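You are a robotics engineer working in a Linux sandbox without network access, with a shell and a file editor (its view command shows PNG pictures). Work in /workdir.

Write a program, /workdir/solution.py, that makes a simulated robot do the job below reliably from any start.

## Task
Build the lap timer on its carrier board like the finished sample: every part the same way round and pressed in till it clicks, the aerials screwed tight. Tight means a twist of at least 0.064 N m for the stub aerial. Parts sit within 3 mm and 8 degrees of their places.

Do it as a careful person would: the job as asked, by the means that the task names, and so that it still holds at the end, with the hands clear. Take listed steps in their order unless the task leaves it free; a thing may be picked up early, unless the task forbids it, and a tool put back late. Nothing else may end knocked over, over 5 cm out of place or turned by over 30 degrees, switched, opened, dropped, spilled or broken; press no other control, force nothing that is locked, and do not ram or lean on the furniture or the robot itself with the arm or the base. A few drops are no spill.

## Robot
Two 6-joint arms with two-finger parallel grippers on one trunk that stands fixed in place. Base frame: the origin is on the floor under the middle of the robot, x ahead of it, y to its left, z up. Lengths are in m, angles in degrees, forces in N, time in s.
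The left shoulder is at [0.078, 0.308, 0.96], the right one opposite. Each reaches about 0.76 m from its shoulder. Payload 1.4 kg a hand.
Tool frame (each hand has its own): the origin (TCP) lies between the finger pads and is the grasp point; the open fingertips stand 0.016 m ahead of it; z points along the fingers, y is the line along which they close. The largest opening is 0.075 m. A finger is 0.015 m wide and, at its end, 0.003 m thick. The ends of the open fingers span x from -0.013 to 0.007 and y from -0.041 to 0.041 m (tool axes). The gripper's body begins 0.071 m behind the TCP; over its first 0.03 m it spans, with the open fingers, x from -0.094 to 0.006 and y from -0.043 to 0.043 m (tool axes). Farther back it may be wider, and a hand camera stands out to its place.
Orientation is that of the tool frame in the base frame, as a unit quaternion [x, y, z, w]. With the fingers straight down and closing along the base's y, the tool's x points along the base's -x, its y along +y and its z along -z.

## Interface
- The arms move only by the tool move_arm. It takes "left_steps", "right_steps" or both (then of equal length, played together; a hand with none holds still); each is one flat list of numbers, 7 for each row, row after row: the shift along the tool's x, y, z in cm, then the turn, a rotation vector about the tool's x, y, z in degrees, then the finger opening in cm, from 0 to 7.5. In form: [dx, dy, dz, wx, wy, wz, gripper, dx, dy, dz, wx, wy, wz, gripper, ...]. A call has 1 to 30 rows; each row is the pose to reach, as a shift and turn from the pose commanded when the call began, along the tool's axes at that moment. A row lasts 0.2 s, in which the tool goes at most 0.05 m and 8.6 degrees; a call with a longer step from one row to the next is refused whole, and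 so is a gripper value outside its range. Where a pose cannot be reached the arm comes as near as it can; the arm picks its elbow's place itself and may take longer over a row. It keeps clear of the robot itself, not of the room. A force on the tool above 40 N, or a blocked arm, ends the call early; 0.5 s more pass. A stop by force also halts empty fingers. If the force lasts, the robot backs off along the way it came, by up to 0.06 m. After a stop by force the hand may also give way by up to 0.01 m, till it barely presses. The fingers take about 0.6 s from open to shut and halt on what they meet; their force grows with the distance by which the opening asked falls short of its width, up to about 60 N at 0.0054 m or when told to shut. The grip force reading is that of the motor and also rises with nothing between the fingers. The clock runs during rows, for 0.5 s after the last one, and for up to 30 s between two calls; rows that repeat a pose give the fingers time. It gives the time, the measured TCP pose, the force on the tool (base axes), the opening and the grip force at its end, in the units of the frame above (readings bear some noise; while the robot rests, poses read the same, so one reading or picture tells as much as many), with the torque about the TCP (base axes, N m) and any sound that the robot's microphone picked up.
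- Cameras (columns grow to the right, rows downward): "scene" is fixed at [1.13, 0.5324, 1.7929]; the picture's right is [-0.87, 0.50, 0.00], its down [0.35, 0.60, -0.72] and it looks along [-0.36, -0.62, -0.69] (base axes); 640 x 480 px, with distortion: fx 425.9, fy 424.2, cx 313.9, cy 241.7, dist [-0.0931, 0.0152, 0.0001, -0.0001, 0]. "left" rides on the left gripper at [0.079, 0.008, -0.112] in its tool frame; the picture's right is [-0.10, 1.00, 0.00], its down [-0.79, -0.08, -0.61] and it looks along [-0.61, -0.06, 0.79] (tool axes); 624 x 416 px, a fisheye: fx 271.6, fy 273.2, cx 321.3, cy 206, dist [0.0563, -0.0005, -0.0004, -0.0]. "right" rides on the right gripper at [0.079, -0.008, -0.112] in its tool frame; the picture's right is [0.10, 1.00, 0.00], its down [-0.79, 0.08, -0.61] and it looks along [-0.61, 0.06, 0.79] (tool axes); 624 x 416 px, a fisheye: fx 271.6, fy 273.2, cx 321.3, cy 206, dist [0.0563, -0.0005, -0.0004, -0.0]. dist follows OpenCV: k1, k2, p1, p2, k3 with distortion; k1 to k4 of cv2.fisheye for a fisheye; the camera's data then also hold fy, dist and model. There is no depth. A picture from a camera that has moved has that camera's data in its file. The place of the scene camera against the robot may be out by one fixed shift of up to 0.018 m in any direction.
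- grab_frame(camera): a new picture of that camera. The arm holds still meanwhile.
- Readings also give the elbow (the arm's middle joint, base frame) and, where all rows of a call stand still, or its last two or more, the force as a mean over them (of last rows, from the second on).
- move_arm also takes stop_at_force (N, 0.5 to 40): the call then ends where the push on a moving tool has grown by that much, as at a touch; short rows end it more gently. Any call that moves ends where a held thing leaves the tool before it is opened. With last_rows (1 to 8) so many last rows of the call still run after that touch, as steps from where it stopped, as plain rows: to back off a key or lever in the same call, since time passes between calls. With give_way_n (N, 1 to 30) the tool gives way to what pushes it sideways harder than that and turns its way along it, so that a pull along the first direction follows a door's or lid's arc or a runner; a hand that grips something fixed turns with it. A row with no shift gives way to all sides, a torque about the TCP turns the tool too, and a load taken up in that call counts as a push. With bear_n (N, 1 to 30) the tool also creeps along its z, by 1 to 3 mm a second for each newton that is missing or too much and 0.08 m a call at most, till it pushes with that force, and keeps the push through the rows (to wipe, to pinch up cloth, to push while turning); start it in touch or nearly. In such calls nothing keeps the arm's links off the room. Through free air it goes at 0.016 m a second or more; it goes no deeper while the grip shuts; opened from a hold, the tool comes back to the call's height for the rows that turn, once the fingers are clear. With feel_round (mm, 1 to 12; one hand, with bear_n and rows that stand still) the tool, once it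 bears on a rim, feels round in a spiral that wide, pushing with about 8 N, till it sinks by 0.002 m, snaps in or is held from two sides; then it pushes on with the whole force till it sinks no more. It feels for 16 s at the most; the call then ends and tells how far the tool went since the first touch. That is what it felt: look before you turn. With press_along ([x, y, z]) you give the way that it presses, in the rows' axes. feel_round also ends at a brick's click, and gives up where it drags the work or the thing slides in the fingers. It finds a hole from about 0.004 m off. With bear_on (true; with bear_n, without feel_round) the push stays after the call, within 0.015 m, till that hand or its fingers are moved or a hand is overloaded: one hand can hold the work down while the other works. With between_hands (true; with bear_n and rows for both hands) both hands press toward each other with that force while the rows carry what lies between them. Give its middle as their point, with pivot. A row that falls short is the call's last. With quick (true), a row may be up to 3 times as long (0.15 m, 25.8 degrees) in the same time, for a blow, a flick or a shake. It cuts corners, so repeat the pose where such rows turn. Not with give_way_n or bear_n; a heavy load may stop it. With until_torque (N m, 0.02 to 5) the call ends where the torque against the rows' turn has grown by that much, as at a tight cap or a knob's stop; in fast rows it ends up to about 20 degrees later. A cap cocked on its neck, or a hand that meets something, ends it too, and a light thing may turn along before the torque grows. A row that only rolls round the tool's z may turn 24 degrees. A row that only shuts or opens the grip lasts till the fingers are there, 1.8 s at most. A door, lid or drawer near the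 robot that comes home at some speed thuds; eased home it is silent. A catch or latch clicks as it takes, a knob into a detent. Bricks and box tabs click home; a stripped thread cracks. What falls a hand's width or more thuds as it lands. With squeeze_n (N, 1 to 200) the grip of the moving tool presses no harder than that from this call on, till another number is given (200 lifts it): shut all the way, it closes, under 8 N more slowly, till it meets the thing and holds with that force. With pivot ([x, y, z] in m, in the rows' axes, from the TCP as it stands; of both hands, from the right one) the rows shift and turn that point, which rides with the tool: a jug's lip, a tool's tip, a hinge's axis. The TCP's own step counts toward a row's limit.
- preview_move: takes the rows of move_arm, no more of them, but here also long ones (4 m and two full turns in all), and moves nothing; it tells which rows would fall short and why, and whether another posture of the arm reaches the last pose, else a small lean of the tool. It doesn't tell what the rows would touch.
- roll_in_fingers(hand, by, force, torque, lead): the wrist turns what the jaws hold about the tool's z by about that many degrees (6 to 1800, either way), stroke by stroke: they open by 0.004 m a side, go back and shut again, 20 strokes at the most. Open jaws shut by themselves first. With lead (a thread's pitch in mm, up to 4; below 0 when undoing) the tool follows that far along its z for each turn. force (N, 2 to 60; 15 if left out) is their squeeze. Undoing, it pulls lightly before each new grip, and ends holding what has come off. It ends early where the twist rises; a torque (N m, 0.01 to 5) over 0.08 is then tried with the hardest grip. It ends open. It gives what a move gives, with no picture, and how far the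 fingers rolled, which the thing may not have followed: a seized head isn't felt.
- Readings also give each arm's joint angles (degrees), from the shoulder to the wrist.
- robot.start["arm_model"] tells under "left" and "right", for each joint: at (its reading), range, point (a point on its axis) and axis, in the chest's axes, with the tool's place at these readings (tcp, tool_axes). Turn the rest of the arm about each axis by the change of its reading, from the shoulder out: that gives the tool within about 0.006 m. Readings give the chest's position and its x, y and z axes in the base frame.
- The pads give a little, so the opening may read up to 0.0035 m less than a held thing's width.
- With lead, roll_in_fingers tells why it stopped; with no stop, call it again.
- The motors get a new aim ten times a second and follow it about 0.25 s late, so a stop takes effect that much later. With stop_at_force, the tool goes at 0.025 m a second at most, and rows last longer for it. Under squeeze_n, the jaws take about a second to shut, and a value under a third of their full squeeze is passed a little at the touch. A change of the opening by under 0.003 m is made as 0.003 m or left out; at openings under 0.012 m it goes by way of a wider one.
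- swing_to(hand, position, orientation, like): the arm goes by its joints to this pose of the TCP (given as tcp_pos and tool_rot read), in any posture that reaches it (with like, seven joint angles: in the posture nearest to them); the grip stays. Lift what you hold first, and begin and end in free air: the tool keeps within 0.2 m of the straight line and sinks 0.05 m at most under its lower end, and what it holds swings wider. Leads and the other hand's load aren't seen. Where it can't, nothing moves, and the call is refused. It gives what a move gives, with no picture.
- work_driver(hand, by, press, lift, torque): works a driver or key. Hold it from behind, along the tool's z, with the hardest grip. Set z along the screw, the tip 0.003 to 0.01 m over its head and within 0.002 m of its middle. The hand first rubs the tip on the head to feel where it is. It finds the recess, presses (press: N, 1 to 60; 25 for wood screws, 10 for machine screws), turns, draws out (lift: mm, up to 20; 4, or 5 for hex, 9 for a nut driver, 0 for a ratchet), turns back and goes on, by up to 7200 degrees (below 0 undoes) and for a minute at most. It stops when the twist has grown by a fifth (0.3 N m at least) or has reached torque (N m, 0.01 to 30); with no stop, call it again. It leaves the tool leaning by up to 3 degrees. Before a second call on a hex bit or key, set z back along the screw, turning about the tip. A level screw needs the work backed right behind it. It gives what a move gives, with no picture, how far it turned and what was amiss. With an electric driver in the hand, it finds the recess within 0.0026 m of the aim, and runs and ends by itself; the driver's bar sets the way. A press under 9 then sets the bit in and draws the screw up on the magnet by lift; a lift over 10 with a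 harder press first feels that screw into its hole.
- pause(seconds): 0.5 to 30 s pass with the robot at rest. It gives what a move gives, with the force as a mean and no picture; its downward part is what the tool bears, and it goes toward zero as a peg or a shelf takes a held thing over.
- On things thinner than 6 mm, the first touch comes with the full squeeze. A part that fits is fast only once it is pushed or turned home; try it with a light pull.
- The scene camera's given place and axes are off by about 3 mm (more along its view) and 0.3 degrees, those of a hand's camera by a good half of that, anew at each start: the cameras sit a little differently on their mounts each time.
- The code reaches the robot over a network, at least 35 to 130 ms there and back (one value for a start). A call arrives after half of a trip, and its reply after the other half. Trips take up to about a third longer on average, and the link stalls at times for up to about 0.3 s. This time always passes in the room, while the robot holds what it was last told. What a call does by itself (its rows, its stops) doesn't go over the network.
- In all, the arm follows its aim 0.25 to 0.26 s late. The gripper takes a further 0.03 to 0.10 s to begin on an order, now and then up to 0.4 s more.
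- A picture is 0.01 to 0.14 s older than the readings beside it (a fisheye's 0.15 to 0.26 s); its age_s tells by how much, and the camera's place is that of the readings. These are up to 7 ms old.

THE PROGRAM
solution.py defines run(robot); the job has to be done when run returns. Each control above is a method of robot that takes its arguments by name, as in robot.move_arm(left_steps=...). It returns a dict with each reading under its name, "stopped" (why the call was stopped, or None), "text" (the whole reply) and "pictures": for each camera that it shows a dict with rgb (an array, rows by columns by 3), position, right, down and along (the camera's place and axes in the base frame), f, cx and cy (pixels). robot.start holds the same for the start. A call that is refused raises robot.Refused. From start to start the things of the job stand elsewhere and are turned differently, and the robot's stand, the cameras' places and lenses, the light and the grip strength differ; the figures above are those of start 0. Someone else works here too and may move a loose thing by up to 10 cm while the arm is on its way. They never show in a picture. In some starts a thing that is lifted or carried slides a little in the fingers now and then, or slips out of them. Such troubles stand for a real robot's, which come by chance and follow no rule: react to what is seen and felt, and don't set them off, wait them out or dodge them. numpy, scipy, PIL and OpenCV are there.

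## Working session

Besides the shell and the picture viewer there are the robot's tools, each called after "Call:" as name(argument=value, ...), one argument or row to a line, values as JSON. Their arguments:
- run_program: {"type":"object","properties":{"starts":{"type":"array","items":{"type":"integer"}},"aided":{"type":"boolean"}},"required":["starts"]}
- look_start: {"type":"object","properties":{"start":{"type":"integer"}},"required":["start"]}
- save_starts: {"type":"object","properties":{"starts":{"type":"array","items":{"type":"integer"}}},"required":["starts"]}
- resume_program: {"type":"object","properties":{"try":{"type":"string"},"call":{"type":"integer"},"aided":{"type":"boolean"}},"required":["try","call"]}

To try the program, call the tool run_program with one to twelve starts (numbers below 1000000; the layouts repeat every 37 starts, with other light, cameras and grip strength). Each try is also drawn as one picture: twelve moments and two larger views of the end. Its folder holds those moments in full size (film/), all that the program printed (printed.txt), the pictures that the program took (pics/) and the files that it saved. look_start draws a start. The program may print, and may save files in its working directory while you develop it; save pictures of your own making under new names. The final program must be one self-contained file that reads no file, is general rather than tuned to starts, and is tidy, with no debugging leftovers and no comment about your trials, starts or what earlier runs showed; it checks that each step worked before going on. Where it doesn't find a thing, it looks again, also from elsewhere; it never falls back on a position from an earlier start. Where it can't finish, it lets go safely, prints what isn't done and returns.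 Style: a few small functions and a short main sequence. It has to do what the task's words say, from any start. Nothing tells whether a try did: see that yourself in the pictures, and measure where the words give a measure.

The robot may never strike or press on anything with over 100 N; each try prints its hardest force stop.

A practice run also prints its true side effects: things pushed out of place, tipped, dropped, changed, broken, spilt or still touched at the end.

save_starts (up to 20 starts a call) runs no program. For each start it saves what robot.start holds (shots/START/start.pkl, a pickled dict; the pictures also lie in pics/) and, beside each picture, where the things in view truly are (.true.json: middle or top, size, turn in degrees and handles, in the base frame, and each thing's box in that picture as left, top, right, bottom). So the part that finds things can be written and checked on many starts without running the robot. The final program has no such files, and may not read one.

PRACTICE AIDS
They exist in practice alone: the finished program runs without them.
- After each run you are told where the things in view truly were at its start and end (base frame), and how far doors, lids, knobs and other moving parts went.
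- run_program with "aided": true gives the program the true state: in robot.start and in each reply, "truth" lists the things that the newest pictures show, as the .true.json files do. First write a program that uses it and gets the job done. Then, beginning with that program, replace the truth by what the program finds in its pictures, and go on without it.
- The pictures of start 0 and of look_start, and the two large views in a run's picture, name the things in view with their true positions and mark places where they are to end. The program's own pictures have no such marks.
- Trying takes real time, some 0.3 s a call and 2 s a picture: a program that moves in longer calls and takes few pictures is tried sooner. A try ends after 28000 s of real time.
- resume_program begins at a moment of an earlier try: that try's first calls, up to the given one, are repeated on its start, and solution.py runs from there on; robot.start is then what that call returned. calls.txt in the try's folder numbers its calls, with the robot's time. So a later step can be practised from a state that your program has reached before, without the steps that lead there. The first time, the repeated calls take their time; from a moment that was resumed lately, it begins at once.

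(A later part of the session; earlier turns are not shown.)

```bash
cd /workdir; cat src/h_job.py
```

```text
# ---------------------------------------------------------------- taking parts and fitting them

SQUEEZE = 60
TOUCH, BEAR, DRAG = 2.5, 6, 4.2  # N: to rest a part on its socket, to keep it down, to slide it
SHORT = 2.5  # how far short of its socket a part is set down before it is slid there
DITHER = (0, 1, -1, 0)  # try by try: what the camera judges least well is varied
THREAD, TIGHT = 1460, .09  # the turn that runs an aerial down to its stop, and the twist in N m that proves it tight


class Hold:
    """A part on its way in a hand."""

    def __init__(self, bench, arm, part, grasp):
        self.bench, self.arm, self.part, self.grasp = bench, arm, part, grasp
        self.kind, self.planned, self.home = part.kind, grasp.pose, part.pose
        self.drift = np.eye(4)  # from the pictures' frame to that of the arm's readings

    def reach(self):
        """Brings the open fingers round the part, by a last look from just over it."""
        arm, part, grasp = self.arm, self.part, self.grasp
        self.bench.rig.use(arm)
        arm.opening = grasp.width + PLAY
        arm.hover(at(z=26) @ part.pose @ grasp.pose)
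        view = self.bench.look(arm)
        if self.bench.refine(view, part, 10) < .4:
            if all(norm(origin(failed) - part.middle) > 35 for failed in self.bench.failures):
                raise Trouble('the %s does not lie as it did' % self.kind.name)
            part.pose = self.home  # it was found here twice, and just shows badly from this side
        self.planned = grasp.pose = turn('z', -gap(self.home, part.pose)[5] * self.kind.round) @ grasp.pose
        hand = arm.pose @ inv(view.tool) @ part.pose @ grasp.pose
        miss = arm.lower(hand, 26)
        if 2 < np.abs(miss).max() < 5:
            miss = arm.lower(hand, 26)
        if np.abs(miss).max() > 5:
            raise Trouble('the hand did not get down to the %s' % self.kind.name)
        grasp.pose = grasp.pose @ at(*-(miss @ hand[:3, :3]) * [1, 0, 1])

    def take(self):
        self.reach()
        self.arm.grip(0, squeeze_n=SQUEEZE)
        self.check_grip()
        if not self.comes_free():
            raise Trouble('the %s does not come up' % self.kind.name)
        self.bench.loose.remove(self.part)
        self.arm.load, self.bench.rig.heard = put(inv(self.grasp.pose), corners(self.kind.solids)), ''
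        self.arm.lift(22)
        self.sight(depth_trust=.5, spin_trust=self.kind is BUZZER)

    def check_grip(self):
        if not -3.6 < self.arm.width - self.grasp.width < 1.5:
            raise Trouble('the hand does not hold the %s squarely' % self.kind.name)

    def comes_free(self):
        """Eases off and pulls lightly. Tells whether the hand rose."""
        self.arm.play(self.arm.joints, 10, rest=0)
        start = self.arm.pose
        self.arm.go(at(z=13) @ start, stride=6, rest=0)
        return self.arm.pose[2, 3] - start[2, 3] > 4

    def find(self, view):
        """Fits the part in the fingers to a picture; more freely if it seems to have slid."""
        expected, pads = view.tool @ inv(self.grasp.pose), self.grasp.pose @ at(z=12)
        self.part.pose = expected
        match, seen = self.bench.locate(view, self.part, expected, spread(2, .7, 2, 1, 3, 1, pose=pads), 6)
        for tilt in (0, 12, -12) if match < .6 else ():
            self.part.pose = guess = expected @ pads @ turn('y', tilt) @ inv(pads)
            other = self.bench.locate(view, self.part, guess, spread(5, .7, 5, 1, 8, 1, pose=pads), 18)
            match, seen = other if other[0] > max(match + .1, .5) else (match, seen)
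        return match, seen

    def sight(self, resting=None, depth_trust=.15, spin_trust=0):
        """Measures the part in the fingers. Gives how the arm's readings stand against the picture.

        A picture tells little of the part's distance; the height of the pose in which it is resting tells more.
        """
        arm, part = self.arm, self.part
        self.check_grip()
        part.pose = arm.pose @ inv(self.grasp.pose)
        view = self.bench.look(arm, [part])
        expected, (match, seen) = view.tool @ inv(self.grasp.pose), self.find(view)
        if match < .25:
            raise Trouble('the %s has shifted in the fingers' % self.kind.name)
        spin = gap(expected, seen)[5] * (self.kind is BUZZER)
        axes = facing(view.camera, put(expected, [0, 0, self.kind.size[2] / 2]))
        change = gap(axes, seen @ turn('z', -spin) @ inv(expected) @ axes)
        change *= np.where(abs(change) > 5, 1, [1, 1, depth_trust, .5, .5, .5])
        change[2:] *= np.clip((match - .3) / .3, 0, 1)
        if resting is not None and view.information is not None:
            height = np.clip(resting[2, 3], seen[2, 3] - 1.3, seen[2, 3] + 1.8)
            too_low = height - (axes @ step(change) @ inv(axes) @ expected)[2, 3]
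            change[2] += too_low * (abs(too_low) < 4) * axes[2, 2] / (axes[2, 2] ** 2 + .06)
        part.pose = axes @ step(change) @ inv(axes) @ expected @ turn('z', spin * spin_trust)
        self.grasp.pose, self.planned = inv(part.pose) @ view.tool, turn('z', -spin * spin_trust) @ self.planned
        return arm.pose @ inv(view.tool)

    def rough_grasp(self):
        """The grasp to plan with: the planned one unless the part lies quite otherwise in the fingers."""
        return self.planned if norm(gap(self.planned, self.grasp.pose) / [4, 4, 4, 8, 8, 8]) < 1 else self.grasp.pose

    def hand(self, pose):
        return self.drift @ pose @ self.grasp.pose

    def let_go(self):
        self.arm.grip(self.arm.opening or min(self.arm.width + PLAY, 75))
        self.arm.load = np.zeros((0, 3))
        self.arm.lift(20, 10)
        self.arm.rise()

    def set_down(self, planner):
        """Lays the part on the best free spot, or else back where it was."""
        pose = planner.best_stage(self.arm, self.rough_grasp(), self.grasp.width)
        if pose is None:
            self.grasp.pose, pose = self.planned, planner.best_stage(self.arm, self.planned, self.grasp.width)
        self.drift, self.part.pose = np.eye(4), self.home if pose is None else pose
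        self.arm.hover(at(z=9) @ self.hand(self.part.pose))
        self.arm.lower(at(z=-5) @ self.hand(self.part.pose), 16, True)
        self.let_go()
        self.bench.loose.append(self.part)

    def abandon(self, planner):
        """Frees the hand after a mishap, and notes where to look for the part."""
        arm, part = self.arm, self.part
        if part not in self.bench.loose:
            for _ in range(3):
                with suppress(Trouble):
                    if arm.width > 3 and self.comes_free():
                        return self.set_down(planner)
            tips = put(arm.pose, [0, 0, 12])
            part.pose = at(*tips[:2], max(height_at(self.bench.ground, tips), BENCH)) @ rests(self.kind)[0]
            self.bench.loose.append(part)
        self.let_go()


class Fitting:
    """A held part's way into its seat. The soft arm is steered by the forces that it is to put on the part's foot."""

    def __init__(self, hold, seat, terrain):
        self.hold, self.arm, self.kind, self.seat, self.terrain = hold, hold.arm, hold.kind, seat, terrain
        self.hollow, self.twist = min(self.kind.lean) < 0, 0
        points = corners(moved(seat, self.kind.solids))
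        foot = points[points[:, 2] < points[:, 2].min() + .2]
        self.centre = (foot.min(0) + foot.max(0)) / 2
        self.foot = (foot - self.centre) * (.3 if self.hollow else 1)
        self.across = facing(seat @ hold.grasp.pose @ self.arm.mount(self.arm.errors), self.centre)[:3, 0]
        self.away = np.cross(UP, self.across)

    def pose(self, shift=0, lean=np.zeros(3), twist=0.0):
        """The part at the socket's mouth, leant along a level vector so that its lowest edge is at the rim."""
        attitude = step(np.r_[0, 0, 0, np.cross(UP, lean)]) @ turn('z', twist + self.twist)
        place = self.centre + shift + UP * (self.kind.rim - put(attitude, self.foot)[:, 2].min())
        return self.hold.bench.carrier @ at(*place) @ attitude @ at(*-self.centre) @ self.seat

    def pushing(self, pose, force):
        return self.arm.pushing(self.hold.hand(pose), put(self.hold.drift @ pose @ inv(self.seat), self.centre), force)

    def offset(self, pose):
        """How far a pose of the part is beside its seat, over it and tilted."""
        change = gap(self.hold.bench.carrier @ at(*self.centre), pose @ inv(self.seat) @ at(*self.centre))
        return np.array([norm(change[:2]), change[2], norm(change[3:5])])

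    def sits(self, pose):
        """Tells whether the part is in its socket or on its stud, if only just."""
        return (self.offset(pose) < [5, self.kind.rim * .7, 8]).all()

    def clicked(self):
        return 'snap' in self.arm.rig.heard or 'click' in self.arm.rig.heard

    def hindrance(self, poses):
        """What speaks against the hand's poses with the part in these."""
        hands = np.array(poses) @ self.hold.grasp.pose
        return self.terrain.cost(hands, self.hold.grasp.width).clip(0, 80) + (6 - self.arm.slack(hands)).clip(0) ** 2

    def ways_in(self):
        """The pairs of level ways along which the part can be slid into its socket, the best first."""
        signs = [np.c_[[a, b]] for a in (1, -1) for b in (1, -1)]
        pairs = [sign * self.away for sign in signs[::3]] if self.hollow else [sign * np.eye(3)[:2] for sign in signs]
        pairs = [ways * np.c_[np.not_equal(self.kind.lean, 0)] for ways in pairs]
        costs = self.hindrance([self.pose(-SHORT * ways.sum(0), self.kind.lean @ ways) for ways in pairs])
        return [pairs[i] for i in np.argsort(costs) if costs[i] < costs.min() + 8]

    def gauge(self, ways):
        """Takes the part's measure over the socket and, resting on the rim, beside it."""
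        hold, aside = self.hold, self.across * np.copysign(SHORT, self.across @ ways.sum(0))
        self.arm.hover(at(z=5) @ hold.hand(self.pose(aside, self.kind.lean @ ways)))
        hold.drift = hold.sight()
        if self.hindrance([self.pose(-UP * self.kind.rim / 2)])[0] >= 80:
            raise Trouble('the %s cannot go in as it is held' % self.kind.name)
        if self.kind is not CELL:
            beside = self.pose(aside, self.kind.lean @ ways)
            self.arm.lower(hold.hand(beside), 8, True)
            self.arm.play(self.pushing(beside, -TOUCH * UP), 4)
            hold.sight(beside)
            self.arm.play(self.arm.joints, 10, rest=0)
            self.arm.go(at(z=6) @ self.arm.pose, stride=6, rest=0)

    def hook(self, ways, aim):
        """Sets the dipped edge into the socket, slides it to one wall and along that to the next, and rights the part."""
        short, lean, along_wall = ways * (1 if self.hollow else SHORT), self.kind.lean @ ways, ways[1] + ways[0] / 3
        moves = [(self.pose(aim - short.sum(0), lean), 0), (self.pose(aim - short[1], lean), ways[0]),
                 (self.pose(aim, lean), along_wall / norm(along_wall))]
        wiggle = 4 if self.kind is BUZZER else 1.5
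        moves += [(self.pose(aim, lean * share, twist * wiggle), ways.sum(0) * share / 4)
                  for share, twist in ((.7, 0), (.35, 0), (0, 1), (0, -1), (0, 0))]
        self.arm.lower(self.hold.hand(moves[0][0]), 8, True)
        self.arm.sweep([self.pushing(pose, DRAG * way - BEAR * UP) for pose, way in moves], (6, 6, 6, 3, 2, 2, 3, 2))

    def enter(self, attempt):
        """Brings the part into the mouth of its socket, each time in another way."""
        pairs, self.twist = self.ways_in(), 4 * DITHER[attempt] * (self.kind is BUZZER)
        ways = pairs[attempt % len(pairs)]
        self.gauge(ways)
        self.hook(ways, self.away * (.8 * self.hollow + 1.8 * DITHER[attempt] * np.sign(ways.sum(0) @ self.away)))

    def press(self, force, rocking):
        """Presses ever harder, rocking the part by so many degrees, and eases off. Tells whether it has clicked."""
        home, count = -UP * self.kind.rim, 20 if rocking else 9
        leans = turn('z', np.arange(count) * 36)[:, :3, 0] * rocking
        forces = np.linspace(BEAR + 2 * rocking, force, count)
        commands = [self.pushing(self.pose(home, lean), -push * UP) for lean, push in zip(leans, forces)]
        self.arm.sweep([*commands, self.pushing(self.pose(home), 0 * UP)], [2] + [1] * (count - 1) + [6])
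        return self.clicked()

    def plug(self):
        """Presses the part in. Tells whether it clicked; if not, it sits in its socket."""
        hold = self.hold
        for attempt in range(len(DITHER)):
            self.enter(attempt)
            beside, over, _ = self.offset(inv(hold.drift) @ self.arm.pose @ inv(hold.grasp.pose))
            if beside < 5 and over < self.kind.rim + 1.5 and (self.press(21, 0) or self.press(28, 3)):
                return True
            hold.sight(depth_trust=.6)
            if self.sits(hold.part.pose) or not hold.comes_free():
                return self.clicked()
        raise Trouble('the %s did not go into its socket' % self.kind.name)

    def start_thread(self):
        """Sets the aerial on its stud and gives it a first turn."""
        hold = self.hold
        for attempt in range(len(DITHER)):
            self.enter(attempt)
            hold.drift = hold.sight()
            if self.sits(hold.part.pose):
                costs = self.hindrance([self.pose(-UP * 3, twist=-angle) for angle in range(30, 140, 5)])
                self.stroke(25 + 5 * np.argmax(np.r_[costs, np.inf] > 14), 4, squeeze_n=22)
                return False
            hold.comes_free()
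        raise Trouble('the aerial did not go onto its stud')

    def stroke(self, angle, force, **options):
        """Turns the aerial clockwise while bearing on it, and eases off. Leads the carrier back if it has crept."""
        arm, start, shares = self.arm, self.arm.pose, np.linspace(0, 1, 13)
        stud = put(self.hold.drift @ self.hold.bench.carrier, self.centre)
        homeward = np.clip((self.centre - stud) * [.3, .3, 0], -2, 2)
        hands = at(*np.outer(homeward, shares)) @ at(*stud) @ turn('z', -angle * shares) @ at(*-stud) @ start
        arm.follow(np.array([arm.pushing(hand, stud, -force * UP) for hand in hands]), rest=0, **options)
        if not arm.stopped:
            arm.play(arm.solve(hands[-1]), 30, rest=0)
        self.hold.part.turned -= gap(np.eye(4), arm.pose @ inv(start))[5]


class Fastening(Fitting):
    """The work on a part that sits on its seat and is not yet fast."""

    def sight_carrier(self):
        view = self.hold.bench.look(self.arm)
        if view.information is not None:
            self.hold.drift = self.arm.pose @ inv(view.tool)
        return view.information is not None

    def hand(self, twist=0):
        return self.hold.hand(self.pose(-UP * self.kind.rim / 2, twist=twist))

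    def approach(self, opening):
        arm = self.arm
        arm.rig.use(arm)
        arm.opening, arm.rig.heard = opening, ''
        arm.hover(at(z=26) @ self.hand())
        if not self.sight_carrier():
            raise Trouble('the carrier does not show from over the %s' % self.kind.name)
        arm.lower(self.hand(), 26, True)

    def push_home(self):
        """Presses on the part's top with the shut fingertips. Tells whether it clicked."""
        hand = self.seat @ self.hold.grasp.pose
        tip = put(hand, [np.clip(-40 * hand[2, 0], -6, 5), 0, FINGER[0, 0]])
        top = np.r_[self.centre[:2], corners(self.hold.part.solids)[:, 2].max()]
        self.hold.grasp.pose = inv(self.seat) @ at(*top - tip) @ hand
        self.approach(0)
        return self.press(30, 0)

    def screw(self, angle):
        """Screws the aerial on, stroke by stroke. Tells whether it stood the twist that makes it tight."""
        arm, part, opening = self.arm, self.hold.part, self.hold.grasp.width + PLAY + 3
        self.approach(opening)
        for _ in range(int(max(THREAD - part.turned, 0) + 720) // angle):
            down = part.turned > THREAD
            arm.grip(0, squeeze_n=40 if down else 22, rest=0)
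            self.hold.check_grip()
            self.sight_carrier()
            self.stroke(angle, 1 if down else 4, **dict(swing=4, until_torque=TIGHT) if down else {})
            if arm.stopped:
                return down and 'torque' in arm.stopped
            arm.grip(opening, rest=0)
            arm.follow(arm.solve(np.array([self.hand(twist) for twist in np.linspace(-angle, 0, 13)])), rest=0)
        return False

    def review(self):
        """Looks whether the part still sits on its seat. If not, it counts as loose again."""
        bench, part = self.hold.bench, self.hold.part
        view = bench.look_at(self.arm, put(bench.carrier, part.middle), 170, 3)
        seen = Part(self.kind, self.pose(-UP * self.kind.rim / 2))
        bench.fitted.remove(part)
        match, seen.pose = bench.locate(view, seen, seen.pose, spread(1.5, 1.5, 3, 5, 5, 5), 8)
        if match > .4 and self.sits(seen.pose):
            bench.fitted.append(part)
        else:
            bench.loose.append(seen)
        bench.update()


# ---------------------------------------------------------------- the job

# Parts at the back come first, while the hand still has room there.
ORDER = [(FUSE, 0), (BUZZER, 0), *[(kind, row) for kind in (AERIAL, RECEIVER) for row in (1, 2, 0, 3)],
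         *[(kind, 0) for kind in (POWER, DISPLAY, PROCESSOR, LOGGER, CELL)], (CELL, 1), (KNOB, 0), (START_CAP, 0), (STOP_CAP, 0)]
PATIENCE = 6500  # seconds after which nothing new is begun


def choose(bench, kind, seat):
    """The loose part of this kind that is easiest to bring to the seat, and the arm to look at it with."""
    plans = [(part, *Planner(bench, kind, seat, [part]).first_step(part)) for part in bench.loose_of(kind)]
    part, arm, grasp, _ = min(plans, key=lambda plan: min(plan[2].cost, 200) - 8 * min(plan[0].quality, .6))
    return part, arm if grasp.cost < np.inf else bench.rig.arm_near(part.middle)


def in_the_way(bench, part, seat, cost):
    """A loose part that has to be cleared away before this one can go to the seat, if any."""
    for other in bench.loose:
        from_part, from_seat = (norm((other.middle - point)[:2]) for point in (part.middle, origin(seat)))
        if other is not part and (from_seat < 25 or cost > BLOCKED and min(from_part, from_seat) < 80):
            if from_seat < 25 or Planner(bench, part.kind, seat, [part, other]).first_step(part)[1].cost < cost - 15:
                return other


def carry(bench, planner, part, seat):
    """Takes a part and fits it or lays it down on its way. Tells whether it is fast on its seat now."""
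    arm, grasp, fits = planner.first_step(part)
    if grasp.cost == np.inf:
        raise Trouble('the %s cannot be gripped as it lies' % part.kind.name)
    hold, hand = Hold(bench, arm, part, grasp), part.pose @ grasp.pose
    try:
        hold.take()
        twin = planner.best_seat(arm, hold.rough_grasp(), grasp.width) if fits else None
        if twin is None:
            hold.set_down(planner)
            return False
        fitting, hand = Fitting(hold, seat @ twin, planner.at_seat), seat @ twin @ grasp.pose
        fast = fitting.start_thread() if part.kind is AERIAL else fitting.plug()
    except Exception:
        bench.failures.append(hand)
        hold.abandon(planner)
        raise
    bench.fitted.append(Part(part.kind, seat @ twin, fast, part.turned))
    bench.update()
    hold.let_go()
    return fast


def fasten(bench, part):
    """Screws on or pushes home a part that sits on its seat. Tells whether it is fast now."""
    planner = Planner(bench, part.kind, bench.carrier @ part.pose, [])
    arm, grasp, angle = planner.best_swing()
    work, hand = Fastening(Hold(bench, arm, part, grasp), part.pose, planner.at_seat), planner.seat @ grasp.pose
    try:
        part.quality = work.screw(max(angle, 15)) if part.kind is AERIAL else work.push_home()
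    finally:
        work.hold.let_go()
        if not part.quality:
            bench.failures.append(hand)
            work.review()
    return part.quality


def advance(bench, kind, seat, angle):
    """Makes one move toward filling a seat. Tells whether a part is fast on it now."""
    for part in bench.fitted:
        if np.allclose(origin(part.pose), origin(seat)):
            return part.quality or fasten(bench, part)
    if not bench.loose_of(kind):
        bench.search(kind, angle)
    part = bench.spot(*choose(bench, kind, bench.carrier @ seat), angle)
    planner = Planner(bench, kind, bench.carrier @ seat, [part])
    arm, grasp, _ = planner.first_step(part)
    other = in_the_way(bench, part, planner.seat, grasp.cost)
    if other:
        part, reserved = bench.spot(other, bench.rig.arm_near(other.middle), angle), grow(height_map(part.solids), 70) > -100
        planner = Planner(bench, part.kind, None, [part], reserved)
    return carry(bench, planner, part, seat)


def install(bench, kind, seat, angle):
    """Fills a seat, looking from another side after each mishap. Tells whether that worked."""
    for _ in range(14):
        if bench.rig.time > PATIENCE:
            break
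        try:
            if advance(bench, kind, seat, angle):
                return True
        except Missing as trouble:
            print(trouble)
            break
        except Exception as trouble:
            print(trouble)
            angle += 1
    return False


def run(robot):
    bench, todo = Bench(Rig(robot)), list(ORDER)
    try:
        for arm in bench.rig.arms:
            bench.rig.calibrate(arm)
            bench.survey(arm)
        for angle in range(3):
            bench.missed.clear()
            for kind, row in list(todo):
                if (kind is not LOGGER or (PROCESSOR, 0) not in todo) and install(bench, kind, kind.seats[row], angle):
                    todo.remove((kind, row))
        for arm in bench.rig.arms:
            arm.park()
    except Trouble as trouble:
        print(trouble)
    print('Not done: ' + ', '.join(kind.name for kind, _ in todo) if todo else 'The lap timer is built.')
```

```bash
cd /workdir; cat dev/hooks.py dev/x6.py dl.py sm.py tr.sh; ls; ls dev
```

```text
import pickle,time,sys,traceback,copy
np.set_printoptions(precision=1,suppress=True,linewidth=200,legacy='1.25')
LOG=dict(views=[],states={},fits=[]);T0=time.time()
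class Proxy:
    def __init__(s,r): s.r=r;s.start=r.start;s.Refused=r.Refused;s.n=0;s.last=r.start;s.truth=None
    def __getattr__(s,k):
        f=getattr(s.r,k)
        def g(**kw):
            s.n+=1
            try: r=f(**kw)
            except s.Refused as e: say('   REFUSED',k,str(e)[:200]);raise
            if 'time' in r: s.last=r
            if r.get('truth'): s.truth=r['truth']
            ex={a:b for a,b in r.items() if ('out of reach' in a or a in('stopped','heard')) and b}
            if ex: say('   <%s>'%k,str(ex)[:260])
            return r
        return g
PX=[None];BENCHES=[None]
TR=open('trace.txt','w')
def say(*a): print('[%d %.0f %.0f/%.0f]'%(PX[0].n,PX[0].last['time'],time.time()-T0,time.process_time()),*a,flush=True,file=TR)
def wrap(cls,name,after=None,before=None):
    f=getattr(cls,name) if cls else globals()[name]
    def g(*a,**k):
        c=before(*a,**k) if before else None
        r=f(*a,**k)
        if after: after(r,c,*a,**k)
        return r
    setattr(cls,name,g) if cls else globals().__setitem__(name,g)
def hd(h): return 'p%.0f y%.0f l%.0f'%(np.degrees(np.arcsin(-h[2,0])),np.degrees(np.arctan2(-h[0,1],h[1,1])),np.degrees(np.arcsin(h[2,1])))
def pd(p): return '%s %s yaw %.0f tilt %.0f q%.2f'%(p.kind.name,p.middle,np.degrees(np.arctan2(*(p.pose[1::-1,0] if abs(p.pose[2,2])>.7 else p.pose[1::-1,2]))),np.degrees(np.arccos(np.clip(p.pose[2,2],-1,1))),p.quality)
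def wgap(a,b): return np.r_[origin(b)-origin(a),Rotation.from_matrix(b[:3,:3]@a[:3,:3].T).as_rotvec(degrees=True)]
def snap_parts(P): return [(KINDS.index(p.kind),p.pose,p.quality,p.turned) for p in P]
def pose_of(new,old):
    a,b=new[0].corners,old[0].corners;R=Rotation.align_vectors(a-a.mean(0),b-b.mean(0))[0].as_matrix();return frame(R,a.mean(0)-R@b.mean(0))
def light(d):
    v=d.pop('view',None)
    if v: d.update(camera=v.camera,mount=v.mount,opening=v.opening,joints=v.joints,information=v.information)
    return d
def _look(v,c,s):
    if len(LOG['views'])>8: light(LOG['views'][-8])
    b=BENCHES[0];LOG['views'].append(dict(n=PX[0].n,arm=s.name,view=v,cam0=v.camera,truth=PX[0].truth,base=s.rig.base,carrier=b.carrier,loose=snap_parts(b.loose),fitted=snap_parts(b.fitted),tray=pose_of(b.tray,TRAY),mat=pose_of(b.mat,MAT)))
wrap(Arm,'look',_look)
def _locate(r,c,s,view,part,guess,prior,*a,**k):
    LOG['fits'].append(dict(view=len(LOG['views'])-1,kind=KINDS.index(part.kind),start=c,guess=guess,prior=prior,pose=r[1],match=r[0]))
    say('   locate v%d m%.2f'%(len(LOG['views'])-1,r[0]),'moved',wgap(c,r[1]),'reg',None if view.information is None else wgap(LOG['views'][-1]['cam0']@inv(view.mount),view.tool))
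wrap(Bench,'locate',_locate,lambda s,view,part,*a,**k:part.pose)
wrap(Bench,'scan',lambda r,c,s,v,centre,radius:say(' scan v%d'%(len(LOG['views'])-1),centre,[pd(p) for p in s.loose if p not in c] if radius<100 else [p.kind.name[:9] for p in s.loose if p not in c]),lambda s,*a:list(s.loose))
wrap(Hold,'take',lambda r,c,s:say('  taken w%.1f'%s.arm.width,'slip',gap(s.planned,s.grasp.pose)),lambda s:say(' take',pd(s.part),s.arm.name,hd(s.part.pose@s.grasp.pose),'cost %.1f'%s.grasp.cost))
wrap(Planner,'best_seat',lambda r,c,s,arm,g,w:say('  goal SEAT',None if r is None else (hd(s.seat@r@g),'slack %.0f'%arm.slack(s.seat@r@g))))
wrap(Planner,'best_stage',lambda r,c,s,arm,g,w:say('  goal stage',None if r is None else (origin(r),hd(r@g),'slack %.0f'%arm.slack(r@g))))
wrap(Hold,'comes_free',lambda r,c,s:say('   FREE',r,'%.1f'%(s.arm.pose[2,3]-c)),lambda s:s.arm.pose[2,3])
wrap(Hold,'abandon',None,lambda s,p:say('  ABANDON w%.1f'%s.arm.width,origin(s.arm.pose)))
wrap(Hold,'find',lambda r,c,s,v:LOG.__setitem__('last',r))
wrap(Bench,'search',None,lambda s,k,a:say(' SEARCH',k.name,a))
wrap(None,'in_the_way',lambda r,c,*a:r and say(' BLOCKER',pd(r),a[-1]))
def print(*a,file=None,**k):
    import builtins
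    if file: return builtins.print(*a,file=file,**k)
    e=sys.exc_info()[1]
    say('TROUBLE' if e else 'RESULT',*a,'' if e is None or isinstance(e,Trouble) else 'Error '+traceback.format_exc()[-900:])
    if not e: builtins.print(*a)
    elif not isinstance(e,(Trouble,PX[0].Refused)):
        LOG['bugs']=LOG.get('bugs',0)+1
        if LOG['bugs']>2: raise e
def truth_near(b,p):
    T=[t for t in PX[0].truth or [] if t['name']==NAMES[KINDS.index(p.kind)]]
    t=min(T,key=lambda t:norm(put(b.rig.base,np.multiply(t['centre'],1e3))-p.middle),default=None)
    return t and (put(b.rig.base,np.multiply(t['centre'],1e3)),t['yaw'],t['tilt'])
NAMES=['yellow fuse','round buzzer','stub aerial','video receiver module','red power module','blue display module','green processor module','purple logger module','round cell','menu knob','green key cap','red key cap']
def off(h,pose,seat): return gap(h.bench.carrier@at(*origin(seat)),pose@inv(seat)@at(*origin(seat)))
def felt(f): return off(f.hold,inv(f.hold.drift)@f.arm.pose@inv(f.hold.grasp.pose),f.seat)
def _sight(r,c,s,resting=None,**k):
    seat=min(s.kind.seats,key=lambda t:norm(origin(t)-origin(s.part.pose)));m,raw=LOG['last']
    if norm(origin(seat)-origin(s.part.pose))<35 and 'spin_trust' not in k:
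        seat=min((seat@turn('z',a*360/s.kind.symmetry) for a in range(s.kind.symmetry)),key=lambda t:norm(off(s,s.part.pose,t)[3:]))
        say('   AT' if resting is None else '   ON',off(s,s.part.pose,seat),'raw',off(s,raw,seat),'slip',gap(s.planned,s.grasp.pose),'m%.2f'%m,'' if resting is None else 'want z%.1f'%off(s,resting,seat)[2])
    if s.kind is BUZZER: say('   SPIN',pd(s.part),truth_near(s.bench,s.part))
wrap(Hold,'sight',_sight)
wrap(Fitting,'hook',lambda r,c,s,w,aim:say('   HOOKED',w.sum(0)[:2],aim[:2],felt(s)))
wrap(Fitting,'press',lambda r,c,s,*a:say('   PUSH',a[0],r,felt(s)))
wrap(Fastening,'screw',lambda r,c,s,a:say('   SCREWED',r,a,'%.0f'%s.hold.part.turned,truth_near(s.hold.bench,s.hold.part)))
wrap(Fitting,'stroke',lambda r,c,s,a,f,**k:say('   STROKE',a,f,'%.0f'%s.hold.part.turned,'w%.1f'%s.arm.width,'stud',put(s.hold.drift@s.hold.bench.carrier,s.centre)-s.centre,'hand',c,truth_near(s.hold.bench,s.hold.part)),lambda s,*a,**k:wgap(s.hand(),s.arm.pose) if isinstance(s,Fastening) else 0)
wrap(Planner,'best_swing',lambda r,c,s:say('  FASTEN',r[0].name,hd(s.seat@r[1].pose),origin(r[1].pose),r[2],'slack %.0f'%r[0].slack(s.seat@r[1].pose)))
wrap(Fastening,'sight_carrier',lambda r,c,s:r or say('   NO CARRIER'))
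wrap(Fastening,'review',lambda r,c,s:say('  REVIEW',s.hold.part in s.hold.bench.fitted))
wrap(Fitting,'sits',lambda r,c,s,p:say('   SITS',r,s.offset(p)))
wrap(Arm,'lower',lambda r,c,s,p,h,t=False:say('   lower',h,int(t),r,'lag',(s.lag*10)))
wrap(Bench,'look',lambda r,c,s,*a:say('   CARRIER',gap(np.eye(4),s.carrier)) if c is not s.carrier else 0,lambda s,*a:s.carrier)
ARMKEYS=('errors','tcp_sightings','opening','load','aim','lag','stopped','lens')
def save_state(b,**extra):
    LOG['states'][PX[0].n]=copy.deepcopy(dict(base=b.rig.base,arms=[{k:(vars(a)[k] if k!='lens' else dict(f=a.lens.focal[0],fy=a.lens.focal[1],cx=a.lens.centre[0],cy=a.lens.centre[1],dist=a.lens.dist)) for k in ARMKEYS} for a in b.rig.arms],sightings=[b.rig.sightings[a] for a in b.rig.arms],carrier=b.carrier,failures=b.failures,missed=snap_parts(b.missed),loose=snap_parts(b.loose),fitted=snap_parts(b.fitted),tray=pose_of(b.tray,TRAY),mat=pose_of(b.mat,MAT),extra=extra,time=PX[0].last['time']))
def restore(robot,folder,n):
    d=pickle.load(open(f'/workdir/runs/{folder}/log.pkl','rb'))['states'][n]
    rig=Rig.__new__(Rig);rig.robot=robot;rig.time=0;rig.heard='';rig.base=d['base'];arms=[]
    for (name,side),x in zip((('right',-1),('left',1)),d['arms']):
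        a=Arm.__new__(Arm);vars(a).update(x,rig=rig,name=name,side=side);a.lens=Lens(dict(x['lens'],rgb=np.zeros((416,624,3))));a.joints=a.aim;a.width=a.opening;a.heard='';arms.append(a)
        if name+'_tcp_pos' in robot.start: a.note(robot.start)
    rig.arms=tuple(arms);rig.sightings=dict(zip(arms,d['sightings']));b=BENCHES[0]=Bench(rig)
    b.loose,b.fitted=([Part(KINDS[k],*p) for k,*p in d[w]] for w in('loose','fitted'));b.tray,b.mat=(moved(d[k] if d[k].ndim>1 else at(*d[k]),S) for k,S in(('tray',TRAY),('mat',MAT)));b.carrier=d['carrier'];b.failures=d['failures'];b.missed=[Part(KINDS[k],*p) for k,*p in d['missed']];b.update();robot.n=n;b.extra=d.get('extra',{})
    return b
def find_state(robot):
    import glob
    for f in sorted(glob.glob('/workdir/runs/0[2-9]*/calls.txt'))[::-1]:
        for l in open(f):
            w=l.split()
            if len(w)>2 and w[0].isdigit() and abs(float(w[1])-robot.start['time'])<.06:
                try:
                    b=restore(robot,f.split('/')[-2],int(w[0]))
                    if max(np.abs(a.aim-a.joints).max() for a in b.rig.arms)<4: say('RESUMED',f,w[0]);return b,f.split('/')[-2],int(w[0])
                except (KeyError,FileNotFoundError): pass
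def dump(b):
    V=[light(d) for d in LOG['views']]
    save_state(b);rig=b.rig
    pickle.dump(dict(LOG,views=V,base=rig.base,lens={a.name:dict(f=a.lens.focal[0],fy=a.lens.focal[1],cx=a.lens.centre[0],cy=a.lens.centre[1],dist=a.lens.dist) for a in rig.arms},errors={a.name:a.errors for a in rig.arms},tcp={a.name:a.tcp_sightings for a in rig.arms},sightings={a.name:rig.sightings[a] for a in rig.arms}),open('log.pkl','wb'))
wrap(None,'install',None,lambda b,k,seat,a:say('INSTALL',k.name,origin(seat)))
wrap(None,'advance',None,lambda b,*a:save_state(b))
wrap(Bench,'__init__',lambda r,c,s,rig:BENCHES.__setitem__(0,s))
def begin(robot):
    b=Bench(Rig(robot))
    for arm in b.rig.arms: b.rig.calibrate(arm);b.survey(arm)
    for p in b.loose: say('   ',pd(p))
    return b
_run=run
def run(robot):
    robot=PX[0]=Proxy(robot)
    try: globals().get('main',_run)(robot)
    except Exception: say(traceback.format_exc());print(traceback.format_exc()[-400:])
    finally: import resource;say('END',resource.getrusage(0).ru_maxrss//1024,'MB');dump(BENCHES[0])
PATIENCE=1150
_stroke=Fitting.stroke
def stroke(s,angle,force,**k):
    test=isinstance(s,Fastening) and 350<s.hold.part.turned<600
    if test: k=dict(swing=4,until_torque=TIGHT);force=1
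    _stroke(s,angle,force,**k)
    if test:
        say('   TORQUETEST',s.arm.stopped);s.arm.stopped=None
Fitting.stroke=stroke
_plug=Fitting.plug
def plug(s):
    if s.kind is PROCESSOR and not LOG.get('forced'):
        s.enter(0);s.hold.sight(depth_trust=.6)
        if s.sits(s.hold.part.pose) and not s.clicked():
            LOG['forced']=1;say('  FORCED');return False
        if s.clicked(): return True
        s.hold.comes_free()
    return _plug(s)
Fitting.plug=plug
def main(robot):
    b=begin(robot)
    far=-b.rig.base[0,3]>580
    todo=[(KNOB,0),(START_CAP,0),(STOP_CAP,0)]+([(FUSE,0),(AERIAL,1),(AERIAL,0),(BUZZER,0),(AERIAL,3)] if far else [(BUZZER,0),(AERIAL,2),(PROCESSOR,0),(LOGGER,0),(AERIAL,3)])
    for kind,row in todo:
        if b.rig.time<PATIENCE: print(kind.name,row,install(b,kind,kind.seats[row],0),b.rig.time)
from lib import *
import pickle,glob,json,common_dev
from mont import mont
np.set_printoptions(precision=2,suppress=True,linewidth=170,legacy='1.25')
_L={}
def lens_of(folder,arm):
    if (folder,arm) not in _L:
        j=json.load(open(sorted(glob.glob(f'{folder}/pics/*_{arm}.json'))[0]));j['rgb']=np.zeros((416,624,3));_L[folder,arm]=Lens(j)
    return _L[folder,arm]
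def load(run,start='*'):
    f=sorted(glob.glob(f'/workdir/runs/{run:03d}_start{start}'))[0];d=pickle.load(open(f+'/log.pkl','rb'));d['folder']=f;return d
def view(d,i):
    v=d['views'][i];f=d['folder'];fs=sorted(x for x in glob.glob(f+'/pics/*.png') if '/000_' not in x)
    fs.sort(key=lambda x:int(x.split('/')[-1].split('_')[0]))
    return View(cv2.imread(fs[i-len(d['views'])] if i>=0 else fs[i])[:,:,::-1].copy(),lens_of(f,v['arm']),v['camera'],v['mount'],v['opening'],v['joints'])
def ortho(v,x0,x1,y0,y1,z,res,grid=0):
    X,Y=np.meshgrid(np.arange(x1,x0,-res),np.arange(y1,y0,-res),indexing='ij')
    uv=v.pixel(np.stack([X,Y,0*X+z],-1)).astype(F32);im=cv2.remap(v.rgb[:,:,::-1].copy(),uv,None,cv2.INTER_CUBIC)
    if grid:
        for x in np.arange(np.ceil(x0/grid)*grid,x1,grid):
            for y in np.arange(np.ceil(y0/grid)*grid,y1,grid): cv2.circle(im,(int((y1-y)/res),int((x1-x)/res)),2 if x%100==0 and y%100==0 else 1,(255,255,0),-1)
    return im
def close(v,P,half=25,size=150):
    z=np.array(P,float)-origin(v.camera);z/=norm(z);x=np.cross(z,[0,0,1]);x/=norm(x);y=np.cross(z,x);k=np.linspace(-half,half,size)
    uv=v.pixel(P+k[None,:,None]*x+k[:,None,None]*y).astype(F32);return cv2.remap(v.rgb[:,:,::-1].copy(),uv,None,cv2.INTER_CUBIC)
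def drawn(v,bodies,alpha=1):
    w=np.s_[0:416,0:624];D=Drawing(v.lens,[(s,inv(v.camera)@p) for s,p in bodies],w);R=mean4(D.colours[D.face]);a=mean4((D.face>0).astype(F32))[...,None]
    return View(np.clip(R if alpha==1 else v.rgb*(1-a*alpha)+R*a*alpha,0,255).astype(np.uint8),v.lens,v.camera,v.mount,v.opening,v.joints)
class FakeRobot:
    Refused=ValueError
    def __init__(s,d):
        st=int(d['folder'].split('start')[-1]);s.start=common_dev.start(st%37)
def rig_of(d):
    rig=Rig(FakeRobot(d));rig.base=d['base']
    for a in rig.arms: a.errors=np.r_[d['errors'][a.name],0,0][:17];a.tcp_sightings=d['tcp'][a.name];rig.sightings[a]=list(d['sightings'][a.name])
    return rig
NAMES={'video receiver module':RECEIVER,'green processor module':PROCESSOR,'purple logger module':LOGGER,'blue display module':DISPLAY,'red power module':POWER,'round buzzer':BUZZER,'yellow fuse':FUSE,'round cell':CELL,'stub aerial':AERIAL,'red key cap':STOP_CAP,'green key cap':START_CAP,'menu knob':KNOB}
def centre_of(v):
    c=v.camera;r=(c@turn('x',19))[:3,2];return origin(c)-origin(c)[2]*r/r[2]
def parts_of(L): return [Part(KINDS[k],*p) for k,*p in L]
FURN=height_map([TABLE,LEDGE,*FIXTURES])
def bench_of(d,i):
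    v=d['views'][i];b=Bench.__new__(Bench);b.loose,b.fitted=parts_of(v['loose']),parts_of(v['fitted']);P=lambda x:x if np.ndim(x)>1 else at(*x);b.missed=[];b.tray=moved(P(v['tray']),TRAY);b.carrier=v.get('carrier',np.eye(4));b.failures=[];b.furniture=FURN;b.mat=moved(P(v.get('mat',(0,0,0))),MAT);b.rig=type('R',(),{})();b.update();return b
def fitpics(d,fits,half=22,size=130):
    ims=[]
    for f in fits:
        v=view(d,f['view']);k=KINDS[f['kind']];m=put(f['pose'],[0,0,k.size[2]/2]);b=bench_of(d,f['view']);h=half*max(k.size)/24 if half<30 else half
        im=np.vstack([close(v,m,h,size),close(drawn(v,[(k.solids,f['pose']),(b.board(),np.eye(4)),(v.hand[:4],v.tool)]),m,h,size)])
        cv2.putText(im,f"{d['folder'].split('start')[-1]}.{f['view']} m{f['match']:.2f}",(1,10),0,.38,(255,255,0),1);ims.append(im)
    return ims
"""sm.py RUN [start]: one line per seat"""
import sys,re,glob
for f in sorted(glob.glob(f'runs/{int(sys.argv[1]):03d}_start{sys.argv[2] if len(sys.argv)>2 else "*"}/trace.txt'),key=lambda f:int(f.split('start')[1].split('/')[0])):
    print('==',f.split('/')[1],end='');out=[];t0=None
    for l in open(f):
        m=re.match(r'\[(\d+) (\d+) (\d+)/(\d+)\] +(.*)',l)
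        if not m: continue
        n,t,w,c,r=m.groups()
        if r.startswith('INSTALL'): out.append([f'{n}@{t} '+r[8:].split('[')[0].split()[-1 if 'module' not in r and 'cap' not in r else 0][:5]])
        elif r.startswith('END'): out.append([f'END {n} calls {t}s wall {w} cpu {c}'])
        elif not out: continue
        elif r.startswith('take '): out[-1].append('T'+re.search(r' p(-?\d+)',r).group(1))
        elif r.startswith('goal stage'): out[-1].append('>st')
        elif r.startswith('goal SEAT'): out[-1].append('>'+(re.search(r"p(-?\d+)",r).group(1) if 'None' not in r else 'None'))
        elif r.startswith('HOOKED'): out[-1].append('h')
        elif r.startswith('PUSH'): w=r.split();out[-1].append(('!' if w[1]=='21' else '!!') if w[2]=='True' else '' if w[1]=='21' else 'x')
        elif r.startswith('SCREWED'): out[-1].append('S' if 'True' in r[:14] else 'S?')
        elif r.startswith('FREE False'): out[-1].append('(held)')
        elif r.startswith('TROUBLE'): out[-1].append(f'[{n} '+re.sub(r'^TROUBLE (the )?(stub aerial|video receiver|power module|\w+) ','',r).strip()[:22]+']')
        elif r.startswith(('SEARCH','BLOCKER','CARRIER','REFUSED')): out[-1].append(r[:4])
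        elif r.startswith('<'):
            if 'left the' in r or 'thud' in r or 'limit' in r or 'reach' in r or 'crack' in r: out[-1].append(f'<{n} '+' '.join(k for k in('left the','thud','limit','reach','crack') if k in r)+'>')
    print('\n  '+'\n  '.join(' '.join(x for x in o if x) for o in out if len(o)>1 or 'END' in o[0]))
#!/bin/bash
# tr.sh folder [pattern]
grep -E "${2:-INSTALL|TROUBLE|<move|REFUSED|goal|Error}" runs/$1/trace.txt | sed -E 's/^\[([0-9]+) [0-9]+ [0-9\/]+\] +/\1 /; s/ +/ /g; s/\[ /[/g; s/; the commanded pose is now the measured one//; s/hand out of reach, approached as far as the arm can/OOR/; s/\(1 is at the shoulder\)//' | cut -c1-${3:-170}
__pycache__
a1.py
a10.py
a2.py
a3.py
a4.py
a5.py
a6.py
a7.py
a8.py
a9.py
b1.py
b2.py
b3.py
b4.py
ba.py
bmodel.py
boards.json
build.py
buz.pkl
c1.py
cams.pkl
common_dev.py
core.py
dev
dl.py
dv.py
e1.py
ed.py
ev.pkl
ev.py
ev2.pkl
ev2.py
f1.out
f3.out
fake.py
fits.pkl
free029.log
k1.py
k2.py
k3.py
k4.py
l1.py
l2.py
lag.npy
lib.py
mont.py
old
p.out
p1.py
p2.py
p3.py
pics
pl.py
pm0.py
r1.py
runs
sh.py
shots
sm.py
sm.sh
solution.py
src
st.py
st2.py
st3.py
st4.py
start0
survey.pkl
t1.py
t2.py
t3.py
t4.py
t5.py
tr.sh
trace.txt
v
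vis.py
hooks.py
short.py
survey.py
x1.py
x2.py
x3.py
x4.py
x5.py
x6.py
```

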